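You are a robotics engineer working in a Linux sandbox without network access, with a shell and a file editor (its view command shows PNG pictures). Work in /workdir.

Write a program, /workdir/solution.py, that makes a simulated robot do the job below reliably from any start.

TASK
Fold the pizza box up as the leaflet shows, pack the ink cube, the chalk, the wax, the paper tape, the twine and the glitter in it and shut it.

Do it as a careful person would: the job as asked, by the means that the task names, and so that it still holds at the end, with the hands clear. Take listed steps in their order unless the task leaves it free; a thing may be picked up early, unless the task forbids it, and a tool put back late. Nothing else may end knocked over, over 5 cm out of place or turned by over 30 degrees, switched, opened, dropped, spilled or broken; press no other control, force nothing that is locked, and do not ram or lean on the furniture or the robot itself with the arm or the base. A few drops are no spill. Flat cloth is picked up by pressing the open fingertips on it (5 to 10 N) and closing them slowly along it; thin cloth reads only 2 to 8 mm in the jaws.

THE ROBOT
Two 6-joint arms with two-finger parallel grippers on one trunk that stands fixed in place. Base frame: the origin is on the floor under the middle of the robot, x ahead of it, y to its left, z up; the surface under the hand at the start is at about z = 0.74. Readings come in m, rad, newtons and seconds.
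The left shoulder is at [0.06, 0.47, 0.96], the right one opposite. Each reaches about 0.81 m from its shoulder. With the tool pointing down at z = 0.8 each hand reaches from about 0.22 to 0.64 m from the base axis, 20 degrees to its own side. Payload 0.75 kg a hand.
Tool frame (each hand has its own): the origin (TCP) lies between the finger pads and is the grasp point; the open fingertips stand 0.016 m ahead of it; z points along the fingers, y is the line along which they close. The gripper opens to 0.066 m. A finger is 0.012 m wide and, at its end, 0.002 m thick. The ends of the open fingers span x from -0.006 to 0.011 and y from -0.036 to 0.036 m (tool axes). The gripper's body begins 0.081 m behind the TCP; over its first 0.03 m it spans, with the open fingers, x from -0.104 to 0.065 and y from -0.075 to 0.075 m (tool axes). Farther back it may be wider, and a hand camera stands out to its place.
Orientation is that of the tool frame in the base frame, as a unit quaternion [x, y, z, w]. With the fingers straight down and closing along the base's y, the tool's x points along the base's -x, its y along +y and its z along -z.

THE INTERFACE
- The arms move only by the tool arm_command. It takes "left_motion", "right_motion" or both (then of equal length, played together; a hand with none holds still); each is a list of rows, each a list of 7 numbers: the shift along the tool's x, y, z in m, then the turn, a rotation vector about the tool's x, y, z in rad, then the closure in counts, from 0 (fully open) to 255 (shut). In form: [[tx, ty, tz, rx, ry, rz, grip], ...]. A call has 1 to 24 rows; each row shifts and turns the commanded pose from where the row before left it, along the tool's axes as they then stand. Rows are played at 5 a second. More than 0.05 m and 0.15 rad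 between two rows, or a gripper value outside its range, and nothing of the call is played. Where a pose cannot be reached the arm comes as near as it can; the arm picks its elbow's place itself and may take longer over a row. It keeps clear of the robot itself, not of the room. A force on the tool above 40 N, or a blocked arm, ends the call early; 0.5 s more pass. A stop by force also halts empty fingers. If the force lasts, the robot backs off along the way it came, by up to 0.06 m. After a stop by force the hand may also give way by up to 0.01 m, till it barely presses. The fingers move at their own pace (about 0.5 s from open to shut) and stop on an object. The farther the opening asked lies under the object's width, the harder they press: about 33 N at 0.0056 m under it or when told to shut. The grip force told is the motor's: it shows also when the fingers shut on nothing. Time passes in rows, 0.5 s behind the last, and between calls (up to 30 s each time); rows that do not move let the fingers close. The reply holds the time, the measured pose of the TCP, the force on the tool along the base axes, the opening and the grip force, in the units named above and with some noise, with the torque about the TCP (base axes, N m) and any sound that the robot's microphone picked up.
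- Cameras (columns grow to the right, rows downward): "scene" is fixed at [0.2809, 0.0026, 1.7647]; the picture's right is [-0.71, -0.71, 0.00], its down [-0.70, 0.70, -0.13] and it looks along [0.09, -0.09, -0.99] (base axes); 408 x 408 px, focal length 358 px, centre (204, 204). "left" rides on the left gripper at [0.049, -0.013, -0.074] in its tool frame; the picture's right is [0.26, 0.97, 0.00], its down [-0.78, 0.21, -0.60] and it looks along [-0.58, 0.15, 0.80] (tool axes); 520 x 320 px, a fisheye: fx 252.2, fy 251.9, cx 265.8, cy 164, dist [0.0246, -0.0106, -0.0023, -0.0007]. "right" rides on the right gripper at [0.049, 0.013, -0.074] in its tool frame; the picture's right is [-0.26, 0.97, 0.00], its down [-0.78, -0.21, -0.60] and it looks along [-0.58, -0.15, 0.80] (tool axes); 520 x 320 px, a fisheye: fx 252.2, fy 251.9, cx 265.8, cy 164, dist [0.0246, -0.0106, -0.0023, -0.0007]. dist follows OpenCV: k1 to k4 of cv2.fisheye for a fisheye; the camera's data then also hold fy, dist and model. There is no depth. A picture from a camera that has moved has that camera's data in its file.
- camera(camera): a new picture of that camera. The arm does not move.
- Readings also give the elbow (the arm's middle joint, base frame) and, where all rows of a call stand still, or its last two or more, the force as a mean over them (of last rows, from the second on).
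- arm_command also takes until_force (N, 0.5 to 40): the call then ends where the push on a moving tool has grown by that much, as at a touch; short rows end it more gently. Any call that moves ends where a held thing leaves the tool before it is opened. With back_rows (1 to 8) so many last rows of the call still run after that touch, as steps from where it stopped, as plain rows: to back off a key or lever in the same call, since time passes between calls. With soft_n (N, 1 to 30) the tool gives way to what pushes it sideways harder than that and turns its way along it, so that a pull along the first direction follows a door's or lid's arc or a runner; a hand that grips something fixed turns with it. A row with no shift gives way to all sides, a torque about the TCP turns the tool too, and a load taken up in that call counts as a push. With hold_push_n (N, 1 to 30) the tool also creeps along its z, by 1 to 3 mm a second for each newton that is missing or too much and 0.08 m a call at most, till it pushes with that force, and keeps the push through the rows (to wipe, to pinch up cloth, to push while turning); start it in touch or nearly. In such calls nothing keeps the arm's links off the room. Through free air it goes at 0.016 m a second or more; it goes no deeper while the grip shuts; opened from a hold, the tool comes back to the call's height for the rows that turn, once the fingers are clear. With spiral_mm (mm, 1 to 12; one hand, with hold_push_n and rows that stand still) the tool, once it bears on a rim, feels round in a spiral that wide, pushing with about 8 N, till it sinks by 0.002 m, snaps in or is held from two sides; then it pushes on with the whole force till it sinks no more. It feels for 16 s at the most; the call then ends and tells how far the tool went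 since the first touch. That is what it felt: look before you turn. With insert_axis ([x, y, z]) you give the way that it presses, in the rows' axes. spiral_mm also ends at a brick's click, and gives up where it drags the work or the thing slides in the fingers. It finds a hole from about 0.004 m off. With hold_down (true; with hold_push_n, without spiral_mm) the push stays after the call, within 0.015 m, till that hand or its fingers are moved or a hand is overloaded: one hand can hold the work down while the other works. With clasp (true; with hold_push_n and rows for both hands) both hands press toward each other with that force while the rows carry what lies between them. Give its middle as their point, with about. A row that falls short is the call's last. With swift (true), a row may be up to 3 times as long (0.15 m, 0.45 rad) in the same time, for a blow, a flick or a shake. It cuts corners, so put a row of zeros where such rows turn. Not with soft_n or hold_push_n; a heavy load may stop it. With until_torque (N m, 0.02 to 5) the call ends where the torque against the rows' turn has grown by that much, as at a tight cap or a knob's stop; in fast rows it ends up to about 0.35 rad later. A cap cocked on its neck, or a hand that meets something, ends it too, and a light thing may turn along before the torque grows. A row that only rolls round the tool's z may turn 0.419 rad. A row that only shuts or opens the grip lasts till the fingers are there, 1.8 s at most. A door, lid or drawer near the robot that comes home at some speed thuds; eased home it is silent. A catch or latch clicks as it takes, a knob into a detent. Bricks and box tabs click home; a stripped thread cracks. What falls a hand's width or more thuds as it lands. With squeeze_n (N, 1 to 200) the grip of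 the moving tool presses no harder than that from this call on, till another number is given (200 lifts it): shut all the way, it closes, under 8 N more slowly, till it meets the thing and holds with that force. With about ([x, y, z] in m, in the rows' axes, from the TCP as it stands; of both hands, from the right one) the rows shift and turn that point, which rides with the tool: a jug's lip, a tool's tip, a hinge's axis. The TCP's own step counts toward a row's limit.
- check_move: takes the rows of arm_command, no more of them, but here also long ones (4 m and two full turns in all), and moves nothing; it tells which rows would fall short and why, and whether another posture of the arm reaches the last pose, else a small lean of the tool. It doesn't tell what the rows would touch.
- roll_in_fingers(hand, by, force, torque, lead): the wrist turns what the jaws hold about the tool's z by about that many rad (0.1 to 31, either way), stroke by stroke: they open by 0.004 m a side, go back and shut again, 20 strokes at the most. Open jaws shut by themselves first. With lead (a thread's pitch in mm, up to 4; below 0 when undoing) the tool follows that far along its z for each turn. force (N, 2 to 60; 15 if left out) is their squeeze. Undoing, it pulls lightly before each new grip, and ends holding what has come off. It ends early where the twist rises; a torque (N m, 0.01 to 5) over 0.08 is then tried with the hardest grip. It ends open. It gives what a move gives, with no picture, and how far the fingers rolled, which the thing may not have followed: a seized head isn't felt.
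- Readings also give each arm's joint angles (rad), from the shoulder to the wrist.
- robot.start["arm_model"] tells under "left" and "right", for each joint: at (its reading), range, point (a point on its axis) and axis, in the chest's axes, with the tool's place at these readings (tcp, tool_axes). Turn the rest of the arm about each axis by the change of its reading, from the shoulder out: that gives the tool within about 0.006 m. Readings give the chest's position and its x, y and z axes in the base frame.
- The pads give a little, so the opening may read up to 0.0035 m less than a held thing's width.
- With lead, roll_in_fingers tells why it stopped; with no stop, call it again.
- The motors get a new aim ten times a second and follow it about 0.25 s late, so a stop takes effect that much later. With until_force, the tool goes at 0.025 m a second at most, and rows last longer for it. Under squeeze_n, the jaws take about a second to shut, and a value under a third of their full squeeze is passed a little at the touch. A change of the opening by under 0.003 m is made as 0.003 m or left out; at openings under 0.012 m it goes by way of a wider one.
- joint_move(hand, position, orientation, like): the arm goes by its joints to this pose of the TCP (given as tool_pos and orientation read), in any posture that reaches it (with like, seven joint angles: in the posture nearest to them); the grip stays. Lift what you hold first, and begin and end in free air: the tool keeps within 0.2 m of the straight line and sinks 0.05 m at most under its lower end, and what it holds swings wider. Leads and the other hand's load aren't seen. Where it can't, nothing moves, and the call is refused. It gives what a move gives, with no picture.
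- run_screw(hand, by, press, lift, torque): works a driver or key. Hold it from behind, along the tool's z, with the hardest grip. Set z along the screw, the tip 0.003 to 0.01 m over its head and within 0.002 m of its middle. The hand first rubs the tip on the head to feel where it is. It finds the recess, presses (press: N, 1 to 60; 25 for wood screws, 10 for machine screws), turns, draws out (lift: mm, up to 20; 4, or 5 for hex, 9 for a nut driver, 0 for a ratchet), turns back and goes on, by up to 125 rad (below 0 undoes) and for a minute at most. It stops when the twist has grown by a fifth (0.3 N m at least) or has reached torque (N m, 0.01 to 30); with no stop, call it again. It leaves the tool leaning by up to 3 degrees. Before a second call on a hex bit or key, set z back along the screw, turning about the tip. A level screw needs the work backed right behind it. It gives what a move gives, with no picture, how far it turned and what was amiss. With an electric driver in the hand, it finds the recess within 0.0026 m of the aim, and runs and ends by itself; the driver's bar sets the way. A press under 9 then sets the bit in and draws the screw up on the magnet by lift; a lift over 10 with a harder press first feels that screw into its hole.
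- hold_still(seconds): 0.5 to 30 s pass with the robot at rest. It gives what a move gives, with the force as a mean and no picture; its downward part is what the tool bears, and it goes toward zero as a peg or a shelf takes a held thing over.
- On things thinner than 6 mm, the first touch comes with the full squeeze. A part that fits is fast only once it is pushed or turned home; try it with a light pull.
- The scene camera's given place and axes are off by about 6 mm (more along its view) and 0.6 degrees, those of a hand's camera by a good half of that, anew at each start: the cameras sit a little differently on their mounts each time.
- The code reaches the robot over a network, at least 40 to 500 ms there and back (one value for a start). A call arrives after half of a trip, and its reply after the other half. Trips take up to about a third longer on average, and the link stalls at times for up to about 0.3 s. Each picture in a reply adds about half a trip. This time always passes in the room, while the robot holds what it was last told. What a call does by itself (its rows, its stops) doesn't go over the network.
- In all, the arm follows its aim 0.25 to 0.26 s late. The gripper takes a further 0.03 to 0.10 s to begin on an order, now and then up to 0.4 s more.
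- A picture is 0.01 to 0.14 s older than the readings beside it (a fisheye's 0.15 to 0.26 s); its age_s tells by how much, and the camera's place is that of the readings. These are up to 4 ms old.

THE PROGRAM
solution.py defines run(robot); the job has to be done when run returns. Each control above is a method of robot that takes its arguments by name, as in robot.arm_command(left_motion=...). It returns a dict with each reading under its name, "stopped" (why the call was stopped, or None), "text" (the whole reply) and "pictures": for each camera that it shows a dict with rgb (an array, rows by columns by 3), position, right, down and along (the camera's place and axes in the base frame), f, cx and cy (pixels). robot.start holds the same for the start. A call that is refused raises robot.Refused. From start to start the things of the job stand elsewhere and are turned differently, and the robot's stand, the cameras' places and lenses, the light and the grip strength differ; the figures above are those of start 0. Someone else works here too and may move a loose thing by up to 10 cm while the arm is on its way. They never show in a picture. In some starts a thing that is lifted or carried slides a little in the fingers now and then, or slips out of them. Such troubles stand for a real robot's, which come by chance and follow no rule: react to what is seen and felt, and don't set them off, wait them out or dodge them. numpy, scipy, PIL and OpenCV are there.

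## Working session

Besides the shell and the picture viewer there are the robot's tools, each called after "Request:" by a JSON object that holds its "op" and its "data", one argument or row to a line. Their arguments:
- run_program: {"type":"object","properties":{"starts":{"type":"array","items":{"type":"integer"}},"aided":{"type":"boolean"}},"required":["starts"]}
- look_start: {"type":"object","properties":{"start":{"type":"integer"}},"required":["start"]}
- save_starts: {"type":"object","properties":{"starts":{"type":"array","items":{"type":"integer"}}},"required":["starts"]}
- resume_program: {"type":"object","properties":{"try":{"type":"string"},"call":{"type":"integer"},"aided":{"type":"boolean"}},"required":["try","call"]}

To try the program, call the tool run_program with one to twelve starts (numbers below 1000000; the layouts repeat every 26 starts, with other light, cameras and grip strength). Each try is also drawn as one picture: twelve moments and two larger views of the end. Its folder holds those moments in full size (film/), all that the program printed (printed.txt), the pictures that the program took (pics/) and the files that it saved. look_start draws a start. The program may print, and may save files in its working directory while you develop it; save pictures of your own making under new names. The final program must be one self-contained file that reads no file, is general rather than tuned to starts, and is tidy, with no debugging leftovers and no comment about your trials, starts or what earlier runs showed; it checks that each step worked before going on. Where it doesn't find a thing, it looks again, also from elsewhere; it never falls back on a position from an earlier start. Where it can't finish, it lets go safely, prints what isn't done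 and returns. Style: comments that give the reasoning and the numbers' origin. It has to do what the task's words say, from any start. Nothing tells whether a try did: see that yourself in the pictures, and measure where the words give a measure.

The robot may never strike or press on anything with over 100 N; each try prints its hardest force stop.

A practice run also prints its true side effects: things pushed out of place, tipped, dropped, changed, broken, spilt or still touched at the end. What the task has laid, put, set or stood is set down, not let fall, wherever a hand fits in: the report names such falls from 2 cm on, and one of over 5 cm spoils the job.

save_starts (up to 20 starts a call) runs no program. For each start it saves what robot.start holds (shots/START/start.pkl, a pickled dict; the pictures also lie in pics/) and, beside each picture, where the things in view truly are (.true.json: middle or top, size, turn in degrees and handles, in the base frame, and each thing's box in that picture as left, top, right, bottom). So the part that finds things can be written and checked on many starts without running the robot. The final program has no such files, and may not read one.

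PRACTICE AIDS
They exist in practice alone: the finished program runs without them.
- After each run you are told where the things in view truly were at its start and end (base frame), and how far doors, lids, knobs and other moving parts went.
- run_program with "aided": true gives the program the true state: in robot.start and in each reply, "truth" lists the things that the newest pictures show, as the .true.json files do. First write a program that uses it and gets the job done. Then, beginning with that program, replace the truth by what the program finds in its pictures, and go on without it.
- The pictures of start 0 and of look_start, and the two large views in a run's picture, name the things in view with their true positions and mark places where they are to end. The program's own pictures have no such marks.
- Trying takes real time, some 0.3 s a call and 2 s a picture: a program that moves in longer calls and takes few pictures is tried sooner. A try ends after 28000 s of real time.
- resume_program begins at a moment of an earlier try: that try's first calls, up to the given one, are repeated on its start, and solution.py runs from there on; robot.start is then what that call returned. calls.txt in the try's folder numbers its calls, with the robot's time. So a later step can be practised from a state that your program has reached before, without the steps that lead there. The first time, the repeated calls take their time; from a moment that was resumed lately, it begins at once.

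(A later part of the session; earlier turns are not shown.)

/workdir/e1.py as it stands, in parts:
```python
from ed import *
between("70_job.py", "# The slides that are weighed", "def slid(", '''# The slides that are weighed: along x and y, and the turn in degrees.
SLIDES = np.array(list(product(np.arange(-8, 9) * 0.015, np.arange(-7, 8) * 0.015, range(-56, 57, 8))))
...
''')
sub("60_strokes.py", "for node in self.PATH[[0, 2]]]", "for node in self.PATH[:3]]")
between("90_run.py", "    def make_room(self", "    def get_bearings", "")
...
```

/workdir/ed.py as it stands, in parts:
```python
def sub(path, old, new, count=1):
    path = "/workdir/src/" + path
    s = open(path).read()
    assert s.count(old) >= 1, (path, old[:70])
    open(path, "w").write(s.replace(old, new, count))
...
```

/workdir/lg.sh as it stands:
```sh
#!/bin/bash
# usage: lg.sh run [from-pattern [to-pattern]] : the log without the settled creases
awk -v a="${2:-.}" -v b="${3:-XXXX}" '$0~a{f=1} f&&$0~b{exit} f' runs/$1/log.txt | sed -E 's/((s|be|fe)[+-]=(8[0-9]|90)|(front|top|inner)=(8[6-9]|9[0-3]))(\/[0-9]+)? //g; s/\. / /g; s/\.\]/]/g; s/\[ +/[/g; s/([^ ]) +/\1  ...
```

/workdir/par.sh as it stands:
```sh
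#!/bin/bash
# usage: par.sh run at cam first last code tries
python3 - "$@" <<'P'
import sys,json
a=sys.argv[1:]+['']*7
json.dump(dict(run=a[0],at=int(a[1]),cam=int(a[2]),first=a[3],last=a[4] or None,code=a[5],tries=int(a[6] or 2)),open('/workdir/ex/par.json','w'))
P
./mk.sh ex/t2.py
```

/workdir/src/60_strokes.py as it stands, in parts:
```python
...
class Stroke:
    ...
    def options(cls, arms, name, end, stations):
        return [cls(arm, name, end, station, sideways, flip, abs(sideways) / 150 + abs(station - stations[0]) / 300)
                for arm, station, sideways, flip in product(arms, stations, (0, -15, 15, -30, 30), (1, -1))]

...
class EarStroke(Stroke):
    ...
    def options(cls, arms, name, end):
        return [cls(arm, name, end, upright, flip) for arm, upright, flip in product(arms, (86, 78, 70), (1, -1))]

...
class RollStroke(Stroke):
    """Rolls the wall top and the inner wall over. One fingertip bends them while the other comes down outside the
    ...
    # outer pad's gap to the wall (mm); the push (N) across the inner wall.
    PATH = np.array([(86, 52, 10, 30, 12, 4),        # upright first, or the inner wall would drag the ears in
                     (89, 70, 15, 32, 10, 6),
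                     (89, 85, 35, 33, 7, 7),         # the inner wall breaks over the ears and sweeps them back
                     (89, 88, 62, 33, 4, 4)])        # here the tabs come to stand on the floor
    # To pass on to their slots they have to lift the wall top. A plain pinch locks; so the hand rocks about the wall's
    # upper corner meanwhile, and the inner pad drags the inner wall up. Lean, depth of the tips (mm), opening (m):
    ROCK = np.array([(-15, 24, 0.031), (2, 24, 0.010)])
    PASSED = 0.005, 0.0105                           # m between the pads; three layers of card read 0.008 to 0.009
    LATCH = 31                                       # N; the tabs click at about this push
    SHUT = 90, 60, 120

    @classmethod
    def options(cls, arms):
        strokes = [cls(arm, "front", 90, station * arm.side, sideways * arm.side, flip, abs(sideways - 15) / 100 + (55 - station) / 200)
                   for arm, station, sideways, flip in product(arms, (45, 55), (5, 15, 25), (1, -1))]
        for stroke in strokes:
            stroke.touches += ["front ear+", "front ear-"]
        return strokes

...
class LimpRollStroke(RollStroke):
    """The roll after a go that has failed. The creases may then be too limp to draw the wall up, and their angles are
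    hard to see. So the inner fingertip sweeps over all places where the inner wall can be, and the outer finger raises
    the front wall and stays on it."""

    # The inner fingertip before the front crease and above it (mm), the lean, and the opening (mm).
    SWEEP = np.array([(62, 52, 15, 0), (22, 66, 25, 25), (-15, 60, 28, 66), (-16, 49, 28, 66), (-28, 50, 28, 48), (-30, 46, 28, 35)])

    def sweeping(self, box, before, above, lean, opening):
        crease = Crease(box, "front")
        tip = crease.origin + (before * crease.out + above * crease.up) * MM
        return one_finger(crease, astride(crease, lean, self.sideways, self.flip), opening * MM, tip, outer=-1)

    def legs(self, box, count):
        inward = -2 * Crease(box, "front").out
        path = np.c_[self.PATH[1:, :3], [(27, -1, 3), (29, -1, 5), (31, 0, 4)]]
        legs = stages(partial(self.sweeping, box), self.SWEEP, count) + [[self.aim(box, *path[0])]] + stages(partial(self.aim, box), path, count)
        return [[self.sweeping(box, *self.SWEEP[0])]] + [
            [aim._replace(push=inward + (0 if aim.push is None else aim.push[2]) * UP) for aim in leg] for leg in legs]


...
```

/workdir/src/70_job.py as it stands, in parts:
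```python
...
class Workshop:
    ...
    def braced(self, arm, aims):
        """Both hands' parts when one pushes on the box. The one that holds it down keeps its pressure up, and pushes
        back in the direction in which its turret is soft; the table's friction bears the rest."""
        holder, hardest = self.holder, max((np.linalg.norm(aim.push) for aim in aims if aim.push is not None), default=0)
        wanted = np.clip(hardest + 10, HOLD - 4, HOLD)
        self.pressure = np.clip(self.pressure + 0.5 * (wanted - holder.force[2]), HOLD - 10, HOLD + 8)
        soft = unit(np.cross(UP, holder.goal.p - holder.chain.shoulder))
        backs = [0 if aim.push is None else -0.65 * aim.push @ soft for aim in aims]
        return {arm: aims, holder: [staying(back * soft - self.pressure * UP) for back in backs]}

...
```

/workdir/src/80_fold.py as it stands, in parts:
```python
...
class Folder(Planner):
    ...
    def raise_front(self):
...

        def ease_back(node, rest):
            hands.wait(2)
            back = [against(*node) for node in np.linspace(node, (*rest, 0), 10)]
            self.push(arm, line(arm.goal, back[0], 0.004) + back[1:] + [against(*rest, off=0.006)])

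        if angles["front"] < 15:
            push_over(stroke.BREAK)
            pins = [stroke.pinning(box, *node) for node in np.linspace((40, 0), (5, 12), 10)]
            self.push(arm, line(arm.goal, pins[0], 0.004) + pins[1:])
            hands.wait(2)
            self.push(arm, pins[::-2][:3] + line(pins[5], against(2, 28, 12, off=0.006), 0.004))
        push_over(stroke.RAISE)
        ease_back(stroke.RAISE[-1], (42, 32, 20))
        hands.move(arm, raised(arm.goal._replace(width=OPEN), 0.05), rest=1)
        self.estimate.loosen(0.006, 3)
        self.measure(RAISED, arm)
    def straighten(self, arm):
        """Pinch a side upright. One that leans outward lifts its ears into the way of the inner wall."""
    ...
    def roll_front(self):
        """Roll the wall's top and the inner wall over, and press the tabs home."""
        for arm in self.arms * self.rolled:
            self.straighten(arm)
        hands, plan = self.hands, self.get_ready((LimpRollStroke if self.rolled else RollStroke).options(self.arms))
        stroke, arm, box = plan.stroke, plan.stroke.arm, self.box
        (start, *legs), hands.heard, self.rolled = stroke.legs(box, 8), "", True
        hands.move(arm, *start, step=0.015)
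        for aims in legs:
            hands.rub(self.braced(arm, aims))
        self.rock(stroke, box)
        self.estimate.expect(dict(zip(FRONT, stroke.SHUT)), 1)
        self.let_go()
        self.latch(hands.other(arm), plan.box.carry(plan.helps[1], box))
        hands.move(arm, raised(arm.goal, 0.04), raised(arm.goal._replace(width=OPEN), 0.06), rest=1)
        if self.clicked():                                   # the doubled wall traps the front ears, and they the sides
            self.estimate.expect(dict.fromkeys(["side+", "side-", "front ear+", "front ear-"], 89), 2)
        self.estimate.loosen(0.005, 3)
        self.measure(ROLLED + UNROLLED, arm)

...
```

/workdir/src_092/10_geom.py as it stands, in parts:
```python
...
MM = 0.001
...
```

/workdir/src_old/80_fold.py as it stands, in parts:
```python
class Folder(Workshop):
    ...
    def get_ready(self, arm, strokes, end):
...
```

```bash
cd /workdir; python3 - <<'E'
from ed import *
sub("60_strokes.py", "PASSED = 0.005, 0.0105                           # m between the pads; three layers of card read 0.008 to 0.009",
 "PASSED = 0.0068, 0.0105                          # m between the pads; three layers of card read 0.008 to 0.009")
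E
./par.sh 093_start41 234 290 "roll the front" "roll the front" "job.rolled=True; job.measure(ROLLED+UNROLLED)" 2
```

```text
(no output)
```

Request:
{"op": "resume_program", "data": {
  "try": "093_start41",
  "call": 290,
  "aided": true
}}

```text
start 41: the program ran to its end; ended at 922 s after 110 calls; force stops 1, the hardest at 40 N; side effects: none; picture: runs/096_start41/film.png
truly, at the start (base frame, m): pizza box middle [0.378, -0.116, 0.741], turned -109.0 degrees; ink cube middle [0.296, 0.113, 0.757], turned -100.0 degrees; pizza box inside top [0.38, -0.117, 0.743], turned -109.0 degrees; chalk middle [0.371, 0.106, 0.757], turned -95.0 degrees; wax middle [0.446, 0.099, 0.757], turned -90.0 degrees; paper tape middle [0.352, -0.314, 0.757], turned -128.0 degrees; twine middle [0.415, -0.355, 0.757], turned -123.0 degrees; glitter middle [0.478, -0.396, 0.757], turned -118.0 degrees; first narrow board middle [0.371, 0.106, 0.744], turned -95.0 degrees; pizza box left front ear middle [0.328, 0.014, 0.741], turned to 0.0 degrees (shut 90.0, open 0.0); pizza box left side middle [0.413, -0.016, 0.741], turned to 0.0 degrees (shut 90.0, open 0.0); pizza box front wall middle [0.294, -0.087, 0.741], turned to -0.0 degrees (shut 90.0, open 0.0); pizza box wall top middle [0.273, -0.079, 0.741], turned to -0.0 degrees (shut 90.0, open 0.0); second narrow board middle [0.415, -0.355, 0.744], turned -123.0 degrees; pizza box inner wall middle [0.252, -0.072, 0.741], turned to 0.0 degrees (shut 90.0, open 0.0); pizza box right side middle [0.343, -0.216, 0.741], turned to 0.0 degrees (shut 90.0, open 0.0)
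truly, at the end (base frame, m): pizza box middle [0.388, -0.071, 0.742], turned -127.0 degrees; ink cube middle [0.296, 0.113, 0.757], turned -100.0 degrees; pizza box inside top [0.389, -0.072, 0.743], turned -127.0 degrees; chalk middle [0.371, 0.106, 0.757], turned -95.0 degrees; wax middle [0.446, 0.099, 0.757], turned -90.0 degrees; paper tape middle [0.352, -0.314, 0.757], turned -128.0 degrees; twine middle [0.415, -0.355, 0.757], turned -123.0 degrees; glitter middle [0.478, -0.396, 0.757], turned -118.0 degrees; pizza box wall top middle [0.335, -0.031, 0.781], turned to 83.9 degrees (shut 90.0, open 0.0); pizza box right front ear middle [0.297, -0.082, 0.761], turned to 89.5 degrees (shut 90.0, open 0.0); pizza box inner wall middle [0.338, -0.034, 0.762], turned to 95.0 degrees (shut 90.0, open 0.0); pizza box front wall middle [0.332, -0.029, 0.761], turned to 89.2 degrees (shut 90.0, open 0.0); pizza box left side middle [0.44, -0.001, 0.761], turned to 88.7 degrees (shut 90.0, open 0.0); pizza box right side middle [0.336, -0.14, 0.761], turned to 88.7 degrees (shut 90.0, open 0.0); first narrow board middle [0.371, 0.106, 0.744], turned -95.0 degrees; pizza box left back ear middle [0.481, -0.06, 0.761], turned to 84.6 degrees (shut 90.0, open 0.0)
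truly, parts that move: pizza box left front ear turns from 90 (shut) to 0 (open) degrees: 0 at the start, 0 to 142.2 on the way, 89.5 at the end; pizza box left side turns from 90 (shut) to 0 (open) degrees: 0 at the start, 0 to 92 on the way, 88.7 at the end; pizza box front wall turns from 90 (shut) to 0 (open) degrees: -0 at the start, -0 to 102.5 on the way, 89.2 at the end; pizza box wall top turns from 90 (shut) to 0 (open) degrees: -0 at the start, -0 to 83.9 on the way, 83.9 at the end; pizza box inner wall turns from 90 (shut) to 0 (open) degrees: 0 at the start, 0 to 120.5 on the way, 95 at the end; pizza box right side turns from 90 (shut) to 0 (open) degrees: 0 at the start, 0 to 91.2 on the way, 88.7 at the end; pizza box right back ear turns from 90 (shut) to 0 (open) degrees: 84.2 at the start, 83.8 to 84.2 on the way, 83.8 at the end; pizza box left back ear turns from 90 (shut) to 0 (open) degrees: 84.9 at the start, 84.6 to 84.9 on the way, 84.6 at the end
roll the front wall over and lock it: the hands have no room for it
```

```bash
cd /workdir; ./lg.sh 096_start41 | cut -c1-200 | sed -E 's/ (r|l) \[[^]]*\] lag \[[^]]*\] F \[([^]]*)\] o 0 \|/ hold F[\2] |/'
```

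```text
[234] WITHDRAW 
[236] survey [373 -96 -12] 0.98 [-0.3 4.9 1 ] boards 2 leaflet [[657.0, -250.0], [621.0, 263.0]] ink c:0.71/5 chalk:0.93/7 wax:0.77/6 paper:0.89/6 twine:0.86/5 glitt:0.93/6 6.7s
[239] look r ['front', 'top', 'inner'] True 0.91 err [1.1 5.7 0.8] front=59/60 top=28/33 inner=5/-3 s+=71/70 s-=71/71 2.8s
== [239] t=674 cpu=10 roll the front wall over and lock it
 [243] travel l [-2 84 76] lag [-2 -2 0] F [-9 14 2] o 66 | front=59 top=28 inner=5 s+=71 [1.1 5.7 0.8]
[245] look l True 0.95 err [0.5 5.6 0.9] front=59/60 top=28/33 inner=5/-3 s+=71/71 0.3s
 [246] straighten l [-2 86 23] lag [-2 0 -2] F [-4 8 2] o 40 | front=59 top=28 inner=5 s+=71 [0.5 5.6 0.9]
 [247] straighten l [-2 87 22] lag [-2 1 -3] F [-5 8 2] o 2 | front=58 top=28 inner=5 s+=92 [0.5 4.6 0.9]
 [248] straighten l [-3 86 22] lag [-3 1 -4] F [-4 6 2] o 30 | front=58 top=28 inner=5 [0.5 4.6 0.9]
 [249] straighten l [-1 84 84] lag [-1 -2 -1] F [0 -0 -7] o 66 | front=58 top=28 inner=5 [0.5 4.6 0.9]
 [253] travel r [1 -85 75] lag [1 1 -1] F [-6 -7 2] o 66 | front=58 top=28 inner=5 s-=71 [0.5 4.6 0.9]
[255] look r True 0.85 err [-0.6 5.8 1.2] front=58/59 top=28/33 inner=5/-2 s-=71/71 0.3s
 [256] straighten r [1 -86 24] lag [1 -0 -2] F [-3 -2 2] o 40 | front=58 top=28 inner=5 s-=71 [-0.6 5.8 1.2]
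 [257] straighten r [-0 -85 24] lag [-0 1 -2] F [2 2 4] o 2 | front=58 top=28 inner=5 s-=91 [-0.6 3.8 1.2]
 [258] straighten r [-1 -85 24] lag [-1 1 -2] F [2 2 2] o 30 | front=58 top=28 inner=5 [-0.6 3.8 1.2]
 [259] straighten r [-2 -84 86] lag [-1 2 1] F [-1 -0 -7] o 66 | front=58 top=28 inner=5 [-0.6 3.8 1.2]
PRINT roll the front wall over and lock it: the hands have no room for it
[259] WITHDRAW 
 [260] withdraw r [-1 -81 90] lag [1 3 4] F [2 1 -5] o 66 | front=58 top=28 inner=5 [-0.6 3.8 1.2]
[266] survey [373 -94 -12] 0.96 [-0.3 4.4 1.2] boards 2 leaflet [[657.0, -250.0], [621.0, 263.0]] ink c:0.71/5 chalk:0.93/7 wax:0.77/6 paper:0.89/6 twine:0.86/5 glitt:0.92/6 6.0s
[268] look r ['front', 'top', 'inner'] True 0.94 err [0.7 4.8 1 ] front=58/59 top=28/21 inner=5/11 1.7s
 [271] travel l [-2 84 76] lag [-2 -1 1] F [-7 14 2] o 66 | front=58 top=28 inner=5 [0.7 4.8 1 ]
[273] look l True 0.97 err [0.3 4.7 1.1] front=58/59 top=28/21 inner=5/10 0.3s
 [274] straighten l [-2 87 23] lag [-2 1 -2] F [-5 10 2] o 40 | front=58 top=28 inner=5 [0.3 4.7 1.1]
 [275] straighten l [-2 87 22] lag [-2 1 -4] F [4 -7 2] o 2 | front=58 top=28 inner=5 s+=92 [0.3 4.7 1.1]
 [276] straighten l [-3 86 21] lag [-3 1 -4] F [-0 -1 1] o 30 | front=58 top=28 inner=5 [0.3 4.7 1.1]
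 [277] straighten l [-1 84 86] lag [-1 -1 1] F [1 -1 -7] o 66 | front=58 top=28 inner=5 [0.3 4.7 1.1]
 [280] travel r [0 -85 75] lag [1 0 -0] F [-5 -6 2] o 66 | front=58 top=28 inner=5 [0.3 4.7 1.1]
[282] look r True 0.85 err [-1.8 5.2 0.8] front=58/58 top=28/21 inner=5/10 0.3s
 [283] straighten r [1 -87 23] lag [1 -1 -3] F [3 3 3] o 41 | front=58 top=28 inner=5 [-1.8 5.2 0.8]
 [284] straighten r [-0 -87 22] lag [-0 -1 -3] F [1 0 2] o 2 | front=58 top=28 inner=5 s-=91 [-1.8 6.2 0.8]
 [285] straighten r [-1 -86 22] lag [-1 -1 -3] F [1 -1 1] o 30 | front=58 top=28 inner=5 [-1.8 6.2 0.8]
 [286] straighten r [-1 -85 86] lag [-1 0 0] F [-1 -1 -7] o 66 | front=58 top=28 inner=5 [-1.8 6.2 0.8]
[286] slide [371 -93 -12] by [15 30 -24] bow 0.015
 [287] travel r [1 -90 75] lag [1 -0 -0] F [8 9 -5] o 66 | front=58 top=28 inner=5 [-1.8 6.2 0.8]
[289] look r True 0.87 err [-1.7 5.9 0.6] front=58/58 top=28/22 inner=5/11 0.2s
 [290] slide r [0 -91 25] lag [1 -1 -0] F [3 2 3] o 30 | front=58 top=28 inner=5 [-1.7 5.9 0.6]
 [291] slide r [-0 -91 24] lag [-0 -1 -1] F [3 3 5] o 2 | front=58 top=28 inner=5 [-0.7 6.9 0.6]
 [292] slide r [-29 -51 24] lag [-1 -2 -1] F [-7 -9 4] o 2 | front=58 top=28 inner=5 [-15.7 -22.1 24.6]
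 [293] slide r [0 -91 24] lag [0 -1 -1] F [-2 -4 1] o 30 | front=58 top=28 inner=5 [-0.8 8.2 0.8]
 [294] slide r [-0 -92 76] lag [0 -2 0] F [-0 -0 -7] o 66 | front=58 top=28 inner=5 [-0.8 8.2 0.8]
[295] look r True 0.86 err [-1.8 6.2 0.8] front=58/58 top=28/22 inner=5/11 0.2s
[295] plan front left 2.10 st=45 sw=25 flip=1 up= end=90 [385 -65 -36] [array([10., -30., 4]), array([-44., -17., 42])] 19.0s
 [297] travel hold F[2 2 4] | front=58 top=28 inner=5 [-1.8 6.2 0.8]
[298] look r True 0.65 err [-1.8 6.4 0.9] front=58/58 top=28/22 inner=5/11 0.1s
 [299] hold hold F[-6 -6 12] | front=58 top=28 inner=5 [-2.8 4.4 0.9]
 [300] hold hold F[3 1 26] | front=58 top=28 inner=5 [-2.8 4.4 0.9]
 [301] travel hold F[-5 8 2] | front=57 top=28 inner=5 [-2.8 5.4 0.9]
[303] look l True 0.96 err [-1.5 5.1 0.7] front=57/58 top=28/22 inner=5/11 0.2s
 [304] roll_front hold F[2 -2 5] | front=57 top=28 inner=5 [-1.5 5.1 0.7]
 [305] roll_front l [-115 -4 63] lag [3 1 2] F [6 -10 -6] o 13 hold F[2 0 24] | front=57 top=28 inner=5 [-1.5 5.1 0.7]
 [306] roll_front l [-101 -3 66] lag [2 2 1] F [-0 2 4] o 25 hold F[2 -1 26] | front=62 top=28 inner=5 [-1.5 5.1 0.7]
 [307] roll_front l [-92 -3 59] lag [2 2 2] F [-6 7 6] o 45 hold F[6 3 23] | front=77 top=30 inner=5 [-1.5 5.1 0.7]
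 [308] roll_front l [-81 -3 51] lag [3 1 3] F [-5 8 6] o 66 hold F[6 3 22] | top=35 inner=7 fe+=93 fe-=93 [-1.5 5.1 0.7]
 [309] roll_front l [-78 -3 48] lag [5 2 6] F [-6 8 6] o 66 hold F[6 3 24] | top=40 inner=8 fe+=94 fe-=94 [-1.5 5.1 0.7]
 [310] roll_front l [-78 -4 45] lag [5 1 8] F [-4 6 9] o 66 hold F[7 4 24] | top=45 inner=10 fe+=94 fe-=95 [-1.5 5.1 0.7]
 [311] roll_front l [-71 -4 43] lag [2 1 3] F [-9 11 6] o 56 hold F[0 -1 22] | top=53 inner=12 fe+=107 fe-=105 [-1.5 5.1 0.7]
 [312] roll_front l [-62 -6 46] lag [1 -1 4] F [-8 10 6] o 47 hold F[0 -0 23] | top=54 inner=12 fe+=107 fe-=105 [-1.5 5.1 0.7]
 [313] roll_front l [-59 -6 47] lag [1 -1 5] F [-9 10 6] o 41 hold F[2 0 22] | top=55 inner=12 fe+=105 fe-=103 [-1.5 5.1 0.7]
 [314] roll_front l [-55 -6 47] lag [-0 -1 5] F [-6 9 7] o 35 hold F[1 -0 24] | top=58 inner=13 fe+=106 fe-=104 [-1.5 5.1 0.7]
 [315] roll_front l [-57 33 48] lag [-3 -7 5] F [3 -10 -2] o 38 hold F[2 -1 25] | top=58 inner=13 fe+=100 fe-=100 [-1.5 5.1 0.7]
 [316] roll_front l [-54 33 38] lag [-0 -7 6] F [-9 8 12] o 38 hold F[2 1 23] | top=59 inner=33 fe+=101 [-1.5 5.1 0.7]
 !! call 317 arm_command stopped: stopped in row 5 (left hand): the held thing left the tool; the commanded pose is now the measured one
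 [318] roll_front l [-55 38 22] lag [1 -3 1] F [-9 8 8] o 31 hold F[8 3 35] | top=53 inner=82 fe+=94 [-1.5 5.1 0.7]
 !! call 319 arm_command stopped: stopped in row 5 (left hand): the held thing left the tool; the commanded pose is now the measured one
 [320] rock hold F[-2 -0 19] | top=56 inner=94 fe+=91 [-1.5 5.1 0.7]
 [321] rock l [-60 39 15] lag [1 -1 -0] F [-12 11 4] o 31 | top=56 inner=98 [-1.5 5.1 0.7]
 [322] rock l [-64 40 16] lag [-3 -1 1] F [-17 21 9] o 12 | top=60 inner=120 [-2.5 6.1 1.7]
 [323] rock l [-65 39 17] lag [3 -1 -1] F [17 -20 -9] o 10 | top=59 inner=120 [-1.5 5.1 0.7]
 [324] rock l [-66 39 17] lag [2 -1 -1] F [16 -19 -10] o 9 | top=59 inner=120 [-1.5 5.1 0.7]
 [325] rock l [-66 39 17] lag [2 -1 -1] F [15 -17 -8] o 8 | top=59 inner=120 [-1.5 5.1 0.7]
 [326] rock l [-66 39 18] lag [1 -1 -1] F [10 -14 -8] o 8 | top=59 inner=120 [-1.5 5.1 0.7]
 [327] rock l [-66 39 17] lag [-0 -1 -2] F [13 -16 -7] o 8 | top=59 inner=120 [-1.5 5.1 0.7]
 [329] rock l [-66 39 17] lag [-1 -1 -2] F [-11 11 4] o 9 | top=59 inner=120 [-0.5 5.1 0.7]
 [330] let_go hold F[8 7 -6] | top=60 inner=120 [-0.5 5.1 0.7]
 [332] travel hold F[-3 -7 4] | top=60 inner=120 [-1.5 5.1 0.7]
 [333] latch hold F[-3 -8 12] | top=60 inner=119 [-1.5 5.1 0.7]
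 [334] latch hold F[-1 0 13] | top=60 inner=119 [-1.5 5.1 0.7]
 [335] bear_down hold F[0 9 16] | top=61 inner=119 [-1.5 5.1 0.7]
 [336] bear_down hold F[-0 8 21] | top=62 inner=118 [-1.5 5.1 0.7]
 [337] bear_down hold F[-1 4 27] | top=68 inner=112 [-1.5 5.1 0.7]
 [338] bear_down hold F[1 2 27] | top=73 inner=108 [-1.5 5.1 0.7]
 [339] bear_down hold F[-0 7 29] | top=77 inner=104 [-1.5 6.1 0.7]
 !! call 340 heard click, click
 [340] bear_down hold F[1 7 34] | top=80 inner=101 [-1.5 6.1 0.7]
 [341] latch l [-65 39 16] lag [-0 -2 -3] F [0 0 1] o 20 | top=84 inner=95 [-1.5 6.1 0.7]
 [342] latch hold F[3 11 -6] | top=84 inner=95 [-1.5 6.1 0.7]
 [343] roll_front l [-63 40 77] lag [1 -0 -2] F [0 -0 -6] o 66 | top=84 inner=95 [-1.5 6.1 0.7]
[344] look l ['front', 'top', 'inner'] True 0.95 err [-0.9 5 0.8] top=84/89 inner=95/89 1.1s
```

```bash
cd /workdir; python3 - <<'E'
from ed import *
sub("60_strokes.py", "SWEEP = np.array([(62, 52, 15, 0), (22, 66, 25, 25), (-15, 60, 28, 66), (-16, 49, 28, 66), (-28, 50, 28, 48), (-30, 46, 28, 35)])",
 "SWEEP = np.array([(62, 52, 10, 0), (24, 54, 22, 22), (-17, 49, 27, 66), (-28, 49, 27, 48), (-30, 46, 27, 35)])")
sub("60_strokes.py", "tip = crease.origin + (before * crease.out + above * crease.up) * MM", "tip = crease.origin + (self.station * crease.along + before * crease.out + above * crease.up) * MM")
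sub("70_job.py", "self.pressure + 0.5 * (wanted - holder.force[2])", "self.pressure + np.clip(0.5 * (wanted - holder.force[2]), -4, 3)")
E
./par.sh 093_start44 243 360 "roll the front" "roll the front" "job.rolled=True; job.measure(ROLLED+UNROLLED)" 2
```

```text
(no output)
```

Request:
{"op": "resume_program", "data": {
  "try": "093_start44",
  "call": 360,
  "aided": true
}}

```text
start 44: the program ran to its end; ended at 1106 s after 80 calls; force stops 1, the hardest at 40 N; side effects: none; picture: runs/097_start44/film.png
truly, at the start (base frame, m): pizza box middle [0.369, -0.066, 0.741], turned -106.0 degrees; ink cube middle [0.56, 0.133, 0.757], turned 88.0 degrees; pizza box inside top [0.371, -0.067, 0.743], turned -106.0 degrees; chalk middle [0.485, 0.129, 0.757], turned 93.0 degrees; wax middle [0.411, 0.125, 0.757], turned 98.0 degrees; paper tape middle [0.528, -0.403, 0.757], turned 74.0 degrees; twine middle [0.454, -0.389, 0.757], turned 79.0 degrees; glitter middle [0.38, -0.375, 0.757], turned 84.0 degrees; pizza box left front ear middle [0.312, 0.061, 0.741], turned to 0.0 degrees (shut 90.0, open 0.0); pizza box left side middle [0.399, 0.036, 0.741], turned to 0.0 degrees (shut 90.0, open 0.0); pizza box front wall middle [0.284, -0.042, 0.741], turned to -0.0 degrees (shut 90.0, open 0.0); pizza box wall top middle [0.262, -0.035, 0.741], turned to -0.0 degrees (shut 90.0, open 0.0); pizza box inner wall middle [0.24, -0.029, 0.741], turned to 0.0 degrees (shut 90.0, open 0.0); pizza box left back ear middle [0.483, 0.011, 0.741], turned to 0.0 degrees (shut 90.0, open 0.0); first narrow board middle [0.485, 0.129, 0.744], turned 93.0 degrees; pizza box back wall middle [0.455, -0.091, 0.741], turned to -0.0 degrees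 (shut 90.0, open 0.0)
truly, at the end (base frame, m): pizza box middle [0.382, -0.132, 0.742], turned -58.0 degrees; ink cube middle [0.56, 0.133, 0.757], turned 88.0 degrees; pizza box inside top [0.383, -0.131, 0.743], turned -58.0 degrees; chalk middle [0.485, 0.129, 0.757], turned 93.0 degrees; wax middle [0.411, 0.125, 0.757], turned 98.0 degrees; paper tape middle [0.528, -0.403, 0.757], turned 74.0 degrees; twine middle [0.454, -0.389, 0.757], turned 79.0 degrees; glitter middle [0.38, -0.375, 0.757], turned 84.0 degrees; pizza box wall top middle [0.326, -0.168, 0.781], turned to 84.9 degrees (shut 90.0, open 0.0); pizza box inner wall middle [0.329, -0.166, 0.762], turned to 94.0 degrees (shut 90.0, open 0.0); pizza box front wall middle [0.323, -0.169, 0.761], turned to 89.2 degrees (shut 90.0, open 0.0); pizza box right side middle [0.428, -0.206, 0.761], turned to 88.8 degrees (shut 90.0, open 0.0); pizza box left side middle [0.335, -0.059, 0.761], turned to 88.8 degrees (shut 90.0, open 0.0); pizza box right back ear middle [0.473, -0.151, 0.761], turned to 85.7 degrees (shut 90.0, open 0.0); pizza box left back ear middle [0.404, -0.041, 0.761], turned to 85.1 degrees (shut 90.0, open 0.0); pizza box back wall middle [0.457, -0.085, 0.742], turned to -0.0 degrees (shut 90.0, open 0.0)
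truly, parts that move: pizza box left front ear turns from 90 (shut) to 0 (open) degrees: 0 at the start, -27.4 to 151.5 on the way, 89.5 at the end; pizza box left side turns from 90 (shut) to 0 (open) degrees: 0 at the start, 0 to 145.8 on the way, 88.8 at the end; pizza box front wall turns from 90 (shut) to 0 (open) degrees: -0 at the start, -0 to 92 on the way, 89.2 at the end; pizza box wall top turns from 90 (shut) to 0 (open) degrees: -0 at the start, -0 to 85 on the way, 84.9 at the end; pizza box inner wall turns from 90 (shut) to 0 (open) degrees: 0 at the start, 0 to 120.1 on the way, 94 at the end; pizza box left back ear turns from 90 (shut) to 0 (open) degrees: 0 at the start, -11.2 to 151.1 on the way, 85.1 at the end; pizza box back wall turns from 90 (shut) to 0 (open) degrees: -0 at the start, -0.4 to 0.6 on the way, -0 at the end; pizza box right back ear turns from 90 (shut) to 0 (open) degrees: 0 at the start, -29.2 to 151.8 on the way, 85.7 at the end
```

```bash
cd /workdir; cat > rl.sh <<'E'
#!/bin/bash
./lg.sh "$@" | cut -c1-220 | grep -vE "travel|straighten| hold [lr]|slide [lr]" | sed -E 's/ (r|l) \[[^]]*\] lag \[[^]]*\] F \[([^]]*)\] o 0 \|/ hold F[\2] |/'
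E
chmod +x rl.sh; ./rl.sh 097_start44
```

```text
[243] WITHDRAW 
[245] survey [365 -148 0] 0.99 [-1.3 -0.5 -0.8] boards 2 leaflet [[650.0, -362.0], [650.0, 145.0]] ink c:0.94/4 chalk:0.93/5 wax:0.81/2 paper:0.96/5 twine:0.95/4 glitt:0.96/4 5.5s
[248] look r ['front', 'top', 'inner'] True 0.88 err [-4.3 -0.7 -0.9] front=33/40 top=42/62 inner=71/51 1.6s
== [248] t=928 cpu=8 roll the front wall over and lock it
[254] look l True 0.84 err [-2.2 -1.8 -0.8] front=33/36 top=42/58 inner=71/50 0.3s
[264] look r True 0.85 err [-1.3 -1.7 -0.7] front=33/36 inner=71/50 0.3s
[268] slide [365 -151 0] by [15 15 32] bow 0.015
[272] look r True 0.97 err [-1.5 -2.2 -0.6] front=33/36 top=42/59 inner=71/50 0.3s
[278] look r True 0.99 err [0.2 -3.2 -0.6] front=34/36 top=42/59 inner=71/50 0.2s
[278] plan front right 2.04 st=-45 sw=-25 flip=-1 up= end=90 [382 -137 32] [array([35., 30., 4]), array([-45., 27., 42])] 16.3s
[282] look l True 0.96 err [-0.3 -2.3 -0.6] front=34/36 top=42/59 inner=71/50 0.2s
[287] look r True 0.98 err [-0.4 -2.3 -0.6] front=34/35 top=42/59 inner=71/50 0.2s
 [288] roll_front hold F[3 2 4] | front=34 top=42 inner=71 [-0.4 -2.3 -0.6]
 [289] roll_front r [-116 -42 56] lag [2 -2 1] F [1 1 4] o 11 hold F[5 -5 25] | front=34 top=42 inner=71 [-0.4 -2.3 -0.6]
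 [290] roll_front r [-102 -43 53] lag [2 -3 -0] F [1 1 2] o 22 hold F[4 -6 25] | front=34 top=42 inner=71 [-0.4 -2.3 -0.6]
 [291] roll_front r [-91 -42 46] lag [2 -2 0] F [-6 -4 5] o 44 hold F[4 -5 24] | front=34 top=42 inner=71 [-0.4 -2.3 -0.6]
 [292] roll_front r [-81 -42 39] lag [2 -2 1] F [-5 -4 5] o 66 hold F[5 -4 24] | front=35 top=42 inner=71 [-0.4 -2.3 -0.6]
 [293] roll_front r [-73 -41 39] lag [-0 -1 -0] F [-6 -4 3] o 56 hold F[5 -4 24] | front=41 top=42 inner=71 [-0.4 -2.3 -0.6]
 [294] roll_front r [-64 -42 41] lag [-0 -2 -0] F [-8 -4 4] o 48 hold F[4 -4 25] | front=62 top=42 inner=71 [-0.4 -2.3 -0.6]
 [295] roll_front r [-60 -42 41] lag [-1 -1 -1] F [-11 -5 4] o 41 hold F[5 -7 22] | front=72 top=42 inner=71 [-0.4 -2.3 -0.6]
 [296] roll_front r [-57 -41 40] lag [-2 -1 -1] F [-9 -7 4] o 35 hold F[5 -6 24] | front=83 top=42 inner=71 [-0.4 -2.3 -0.6]
 [297] roll_front r [-57 -41 39] lag [-3 -1 -3] F [-10 -6 4] o 38 hold F[5 -5 23] | front=79 top=42 inner=71 [-0.4 -2.3 -0.6]
 [298] roll_front r [-55 -40 31] lag [-2 0 -1] F [-10 -6 6] o 38 hold F[4 -5 24] | front=80 top=43 inner=74 [-0.4 -2.3 -0.6]
 [299] roll_front r [-55 -41 23] lag [-1 -1 -1] F [-7 -4 5] o 35 hold F[4 -3 24] | front=84 top=46 inner=85 [-0.4 -2.3 -0.6]
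 [300] roll_front r [-56 -41 21] lag [-0 -0 0] F [-5 -3 5] o 31 hold F[3 -4 25] | top=50 [-0.4 -3.3 -0.6]
 [301] roll_front r [-57 -41 17] lag [1 -1 0] F [-7 -4 5] o 24 hold F[3 -3 25] | top=54 inner=98 [-0.4 -3.3 -0.6]
 [302] rock hold F[-2 3 19] | top=54 inner=98 [-0.4 -3.3 -0.6]
 [303] rock r [-59 -41 17] lag [2 -1 2] F [-8 -5 4] o 33 | top=55 inner=100 [-0.4 -3.3 -0.6]
 [304] rock r [-62 -41 17] lag [-1 -1 2] F [-6 -5 10] o 12 | top=61 inner=118 [-2.4 -4.3 -1.6]
 [305] rock r [-63 -41 19] lag [6 -0 1] F [14 10 -11] o 10 | top=60 inner=119 [-1.4 -3.3 -0.6]
 [306] rock r [-65 -39 18] lag [4 1 0] F [14 10 -10] o 9 | top=60 inner=120 [-0.4 -3.3 0.4]
 [307] rock r [-65 -39 18] lag [3 1 -0] F [11 7 -8] o 8 | top=59 inner=120 [0.6 -3.3 0.4]
 [308] rock r [-65 -39 18] lag [2 1 -0] F [10 7 -8] o 8 | top=59 inner=120 [0.6 -3.3 0.4]
 [309] rock r [-65 -39 18] lag [1 1 -0] F [10 6 -7] o 8 | top=59 inner=120 [0.6 -3.3 0.4]
 [311] rock r [-64 -39 19] lag [0 1 -0] F [-4 -3 3] o 9 | top=60 inner=120 [0.6 -3.3 0.4]
 [312] let_go hold F[9 -14 -4] | top=60 inner=119 [0.6 -3.3 -0.6]
 [314] latch hold F[-1 -2 8] | top=61 inner=119 [-0.4 -3.3 -0.6]
 [315] latch hold F[-1 -2 13] | top=61 inner=118 [-0.4 -3.3 -0.6]
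 [316] bear_down hold F[-2 4 18] | top=62 inner=117 [-0.4 -3.3 -0.6]
 [317] bear_down hold F[-2 -0 22] | top=68 inner=112 [-0.4 -3.3 -0.6]
 [318] bear_down hold F[-0 -10 24] | top=74 inner=106 [-0.4 -3.3 -0.6]
 !! call 319 heard click, click
 [319] bear_down hold F[-2 -4 28] | top=80 inner=101 [-0.4 -3.3 0.4]
 [320] latch r [-63 -40 18] lag [1 -0 -1] F [1 1 2] o 20 | top=85 inner=95 [-0.4 -4.3 0.4]
 [321] latch hold F[4 -18 -7] | top=85 inner=94 [-0.4 -4.3 0.4]
 [322] roll_front r [-64 -40 79] lag [1 0 -0] F [0 -1 -8] o 66 | top=85 inner=94 [-0.4 -4.3 0.4]
[323] look r ['front', 'top', 'inner'] True 0.94 err [-0.4 -1.5 -0.3] top=85/89 inner=94/89 1.1s
```

```bash
cd /workdir; python3 - <<'E'
from ed import *
sub("60_strokes.py", '''    def options(cls, arms):
        strokes = [cls(arm, "front", 90, station * arm.side, sideways * arm.side, flip, abs(sideways - 15) / 100 + (55 - station) / 200)''',
'''    def options(cls, arms, price=0.0):
        strokes = [cls(arm, "front", 90, station * arm.side, sideways * arm.side, flip, price + abs(sideways - 15) / 100 + (55 - station) / 200)''')
sub("80_fold.py", '''        for arm in self.arms * self.rolled:
            self.straighten(arm)
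        hands, plan = self.hands, self.get_ready((LimpRollStroke if self.rolled else RollStroke).options(self.arms))
''', '''        strokes = RollStroke.options(self.arms)
        if self.rolled:                                      # the plain stroke needs less room, so it stays as a last resort
            strokes = LimpRollStroke.options(self.arms) + RollStroke.options(self.arms, 1.5)
            for arm in self.arms:
                self.straighten(arm)
        hands, plan = self.hands, self.get_ready(strokes)
''')
sub("80_fold.py", "np.linspace((40, 0), (5, 12), 10)]", "np.linspace((40, 0), (6, 10), 10)]")
E
./par.sh 093_start41 186 0 "raise the front" "roll the front" "FrontStroke.BREAK=np.array([(2,2,4,9),(16,8,4,5),(32,15,4,5),(38,22,7,4)]); FrontStroke.LIFT=19" 2
```

```text
(no output)
```

Request:
{"op": "resume_program", "data": {
  "try": "093_start41",
  "call": 186,
  "aided": true
}}

```text
start 41: the program ran to its end; ended at 703 s after 129 calls; force stops 0; side effects: none; picture: runs/098_start41/film.png
truly, at the start (base frame, m): pizza box middle [0.378, -0.116, 0.741], turned -109.0 degrees; ink cube middle [0.296, 0.113, 0.757], turned -100.0 degrees; pizza box inside top [0.38, -0.117, 0.743], turned -109.0 degrees; chalk middle [0.371, 0.106, 0.757], turned -95.0 degrees; wax middle [0.446, 0.099, 0.757], turned -90.0 degrees; paper tape middle [0.352, -0.314, 0.757], turned -128.0 degrees; twine middle [0.415, -0.355, 0.757], turned -123.0 degrees; glitter middle [0.478, -0.396, 0.757], turned -118.0 degrees; first narrow board middle [0.371, 0.106, 0.744], turned -95.0 degrees; pizza box left front ear middle [0.328, 0.014, 0.741], turned to 0.0 degrees (shut 90.0, open 0.0); pizza box left side middle [0.413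, -0.016, 0.741], turned to 0.0 degrees (shut 90.0, open 0.0); pizza box front wall middle [0.294, -0.087, 0.741], turned to -0.0 degrees (shut 90.0, open 0.0); pizza box wall top middle [0.273, -0.079, 0.741], turned to -0.0 degrees (shut 90.0, open 0.0); second narrow board middle [0.415, -0.355, 0.744], turned -123.0 degrees; pizza box inner wall middle [0.252, -0.072, 0.741], turned to 0.0 degrees (shut 90.0, open 0.0); pizza box right side middle [0.343, -0.216, 0.741], turned to 0.0 degrees (shut 90.0, open 0.0)
truly, at the end (base frame, m): pizza box middle [0.372, -0.102, 0.742], turned -102.0 degrees; ink cube middle [0.296, 0.113, 0.757], turned -100.0 degrees; pizza box inside top [0.374, -0.103, 0.743], turned -102.0 degrees; chalk middle [0.371, 0.106, 0.757], turned -95.0 degrees; wax middle [0.446, 0.099, 0.757], turned -90.0 degrees; paper tape middle [0.352, -0.314, 0.757], turned -128.0 degrees; twine middle [0.415, -0.355, 0.757], turned -123.0 degrees; glitter middle [0.478, -0.396, 0.757], turned -118.0 degrees; pizza box wall top middle [0.307, -0.089, 0.78], turned to 92.4 degrees (shut 90.0, open 0.0); pizza box front wall middle [0.304, -0.088, 0.761], turned to 89.2 degrees (shut 90.0, open 0.0); pizza box inner wall middle [0.311, -0.09, 0.761], turned to 86.5 degrees (shut 90.0, open 0.0); pizza box left side middle [0.389, -0.017, 0.761], turned to 89.6 degrees (shut 90.0, open 0.0); pizza box right side middle [0.355, -0.187, 0.761], turned to 89.6 degrees (shut 90.0, open 0.0); pizza box left back ear middle [0.451, -0.053, 0.761], turned to 84.7 degrees (shut 90.0, open 0.0); pizza box right back ear middle [0.426, -0.179, 0.761], turned to 84.0 degrees (shut 90.0, open 0.0); first narrow board middle [0.371, 0.106, 0.744], turned -95.0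 degrees
truly, parts that move: pizza box left front ear turns from 90 (shut) to 0 (open) degrees: 0 at the start, 0 to 111.2 on the way, 89.5 at the end; pizza box left side turns from 90 (shut) to 0 (open) degrees: 0 at the start, 0 to 89.8 on the way, 89.6 at the end; pizza box front wall turns from 90 (shut) to 0 (open) degrees: -0 at the start, -0 to 92.6 on the way, 89.2 at the end; pizza box wall top turns from 90 (shut) to 0 (open) degrees: -0 at the start, -0 to 94.1 on the way, 92.4 at the end; pizza box inner wall turns from 90 (shut) to 0 (open) degrees: 0 at the start, 0 to 117 on the way, 86.5 at the end; pizza box right side turns from 90 (shut) to 0 (open) degrees: 0 at the start, 0 to 89.8 on the way, 89.6 at the end; pizza box right back ear turns from 90 (shut) to 0 (open) degrees: 84.2 at the start, 84 to 84.2 on the way, 84 at the end; pizza box left back ear turns from 90 (shut) to 0 (open) degrees: 84.9 at the start, 84.7 to 84.9 on the way, 84.7 at the end
raise the front wall: stopped in row 14 (left hand): the held thing left the tool
```

```bash
cd /workdir; ./rl.sh 098_start41 | grep -vE "lift_edge|catch_edge" | head -70
```

```text
== [186] t=0 cpu=1 raise the front wall
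 [187] let_go hold F[5 -15 -6] | [1.2 5.1 1.1]
[187] slide [364 -97 5] by [0 -30 -32] bow 0
[192] look r True 0.89 err [0.7 5.7 1.1] 0.2s
[198] look r True 0.87 err [-1 5.3 0.1] 0.2s
[198] plan front left 0.92 st=15 sw=30 flip=-1 up= end=88 [364 -127 -27] [array([46., 15., 5])] 6.0s
[201] look r True 0.76 err [-0.5 5.2 0.1] 0.2s
[207] look l True 0.96 err [-2.1 3.1 0.1] 0.2s
[220] lifted 22 top=6 be-=84
[221] look l True 0.93 err [-1.2 4.5 0.5] top=6/9 0.2s
 [223] push_over l [-93 11 62] lag [1 1 2] F [-9 14 4] o 57 hold F[1 -1 23] | front=37 top=17 inner=10 [-1.2 4.5 0.5]
 !! call 224 arm_command stopped: stopped in row 14 (left hand): the held thing left the tool; the commanded pose is now the measured one
PRINT raise the front wall: stopped in row 14 (left hand): the held thing left the tool
[224] WITHDRAW 
 [225] withdraw l [-108 11 10] lag [-1 -1 0] F [3 -6 0] o 37 | front=15 top=32 inner=6 [-2.2 4.5 0.5]
 [226] withdraw l [-111 22 64] lag [-2 0 -3] F [6 -11 -7] o 36 | front=16 top=18 [-2.2 4.5 0.5]
 [227] withdraw l [-108 23 98] lag [1 1 -2] F [0 0 -8] o 36 | top=18 [-2.2 4.5 0.5]
 [228] withdraw hold F[2 2 -4] | top=18 [-2.2 4.5 0.5]
 [229] withdraw hold F[9 6 -7] | front=16 top=18 [-2.2 4.5 0.5]
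 [230] withdraw hold F[-2 -0 -6] | front=16 top=18 [-2.2 4.5 0.5]
[237] survey [368 -126 -27] 0.97 [-0.4 5.5 0.4] boards 2 leaflet [[656.0, -250.0], [621.0, 263.0]] ink c:0.72/6 chalk:0.93/8 wax:0.77/6 paper:0.88/5 twine:0.86/5 glitt:0.93/6 5.1s
[239] look r ['front', 'top', 'inner'] True 0.89 err [1.1 5.5 0.4] front=16/13 top=18/21 0.9s
[239] plan front left 1.07 st=0 sw=30 flip=1 up= end=88 [369 -125 -27] [array([46., 0., 5])] 1.0s
[242] look r True 0.71 err [1 5.7 0.3] 0.2s
[247] look l True 0.74 err [-0.1 3.9 0.3] front=16/14 top=18/21 0.2s
 [249] push_over l [-87 4 60] lag [8 9 0] F [-9 16 2] o 57 hold F[2 0 23] | front=38 top=28 inner=5 [-0.1 3.9 0.3]
 [250] raise_front l [-103 0 6] lag [2 5 -1] F [-9 14 17] o 24 hold F[4 1 22] | front=6 top=57 inner=11 [-0.1 3.9 0.3]
 [252] raise_front l [-120 -5 15] lag [-2 -1 -1] F [7 -14 -7] o 66 hold F[-1 -0 26] | front=14 top=32 [-0.1 3.9 0.3]
 [254] push_over l [-38 1 54] lag [-1 6 -5] F [-13 21 7] o 37 hold F[2 -1 24] | top=53 inner=4 fe+=108 fe-=104 [0.9 3.9 0.3]
 [256] ease_back l [-92 -5 52] lag [-1 -1 -0] F [8 -16 -7] o 49 hold F[-2 -0 23] | front=51 top=32 [-0.1 4.9 0.3]
 [257] raise_front l [-91 -5 104] lag [-0 -0 1] F [-1 -1 -7] o 66 | front=51 top=32 [0.9 4.9 0.3]
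[258] look l ['front', 'top', 'inner'] True 0.69 err [0.6 4.6 0.4] front=51/53 top=32/25 inner=2/5 0.7s
== [258] t=587 cpu=17 roll the front wall over and lock it
 [259] let_go hold F[8 5 -6] | front=50 top=32 [0.6 4.6 0.4]
[259] slide [369 -125 -27] by [0 30 16] bow 0.015
[264] look r True 0.82 err [0.2 4.8 0.4] front=50/53 top=32/26 inner=2/5 0.2s
[270] look r True 0.88 err [0.4 5.8 0.1] front=50/52 top=32/26 inner=2/5 0.2s
[270] plan front left 0.89 st=55 sw=15 flip=1 up= end=90 [369 -95 -11] [array([35., -30., 5]), array([-47., -11., 42])] 7.5s
[273] look r True 0.77 err [0.5 5.7 0.1] front=50/52 top=32/26 inner=2/5 0.2s
[279] look l True 0.88 err [-0.9 3.7 -0 ] top=32/26 inner=2/5 0.3s
 [280] roll_front hold F[2 -2 5] | front=50 top=32 [-0.9 3.7 -0 ]
 [281] roll_front l [-70 53 76] lag [2 3 1] F [6 -15 -3] o 0 hold F[2 -1 24] | front=74 top=37 inner=2 [-0.9 3.7 -0 ]
 [282] roll_front l [-62 54 56] lag [4 4 0] F [2 -2 7] o 49 hold F[2 -1 24] | top=52 inner=7 fe+=93 [-0.9 3.7 -0 ]
 [283] roll_front l [-56 55 46] lag [4 5 -2] F [-4 10 7] o 49 hold F[2 -1 24] | top=61 inner=10 fe+=98 [-0.9 3.7 -0 ]
 [284] roll_front l [-54 54 36] lag [2 4 -3] F [-4 7 8] o 52 hold F[-3 -3 25] | top=69 inner=18 fe+=101 [-0.9 3.7 -0 ]
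 [285] roll_front l [-55 53 25] lag [0 3 -2] F [-1 7 8] o 52 hold F[0 1 23] | top=62 inner=46 fe+=98 [-0.9 3.7 -0 ]
 [286] roll_front l [-62 52 12] lag [-7 2 -8] F [-3 10 6] o 49 hold F[-3 -0 23] | top=85 inner=52 [-0.9 3.7 -0 ]
 [287] roll_front l [-62 50 13] lag [-4 1 -3] F [-3 12 6] o 40 hold F[-3 1 24] | inner=56 [-0.9 3.7 -0 ]
 [288] roll_front l [-62 50 14] lag [-2 0 -0] F [-3 9 5] o 30 hold F[-0 2 24] | inner=59 [-0.9 3.7 -0 ]
 [289] rock hold F[2 1 18] | inner=59 [-0.9 3.7 -0 ]
 [290] rock l [-60 49 17] lag [2 -1 3] F [-11 15 3] o 33 | top=94 inner=55 [-0.9 3.7 -0 ]
 [291] rock l [-64 47 19] lag [-3 -2 4] F [-2 4 10] o 16 | top=70 inner=102 fe+=92 [-1.9 4.7 1 ]
 [292] rock l [-65 47 20] lag [2 -3 3] F [12 -19 -8] o 10 | top=69 inner=111 [-2.9 5.7 1 ]
 [293] rock l [-65 47 20] lag [4 -2 3] F [12 -20 -8] o 9 | top=66 inner=114 [-2.9 5.7 1 ]
 [294] rock l [-65 48 20] lag [3 -2 3] F [13 -21 -9] o 9 | top=64 inner=116 [-2.9 4.7 1 ]
 [295] rock l [-64 48 20] lag [2 -2 3] F [11 -18 -7] o 8 | top=63 inner=116 [-1.9 4.7 1 ]
 [296] rock l [-64 48 20] lag [1 -2 2] F [10 -19 -7] o 8 | top=63 inner=117 [-1.9 4.7 1 ]
 [298] rock l [-64 48 20] lag [0 -1 2] F [-2 5 2] o 8 | top=63 inner=117 [-1.9 4.7 1 ]
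 [299] let_go hold F[9 6 -7] | top=64 inner=116 [-1.9 4.7 1 ]
 [303] latch hold F[-4 -6 11] | top=64 inner=115 [-2.9 4.7 1 ]
 [304] latch hold F[0 1 8] | top=65 inner=115 [-2.9 4.7 1 ]
 [305] bear_down hold F[-1 2 16] | top=65 inner=115 [-2.9 4.7 1 ]
 [306] bear_down hold F[-1 2 20] | top=65 inner=114 [-2.9 4.7 1 ]
 [307] bear_down hold F[-2 6 26] | top=66 inner=114 [-2.9 4.7 1 ]
 [308] bear_down hold F[-1 3 25] | top=69 inner=111 [-2.9 4.7 1 ]
 [309] bear_down hold F[0 7 31] | top=71 inner=109 [-2.9 4.7 1 ]
 [310] bear_down hold F[-0 4 29] | top=73 inner=107 [-2.9 5.7 1 ]
 !! call 311 heard click, click
 [311] bear_down hold F[-1 7 32] | top=84 inner=97 [-1.9 5.7 -0 ]
 [312] latch l [-64 48 19] lag [1 -1 1] F [-2 3 2] o 20 | top=94 [-1.9 6.7 1 ]
```

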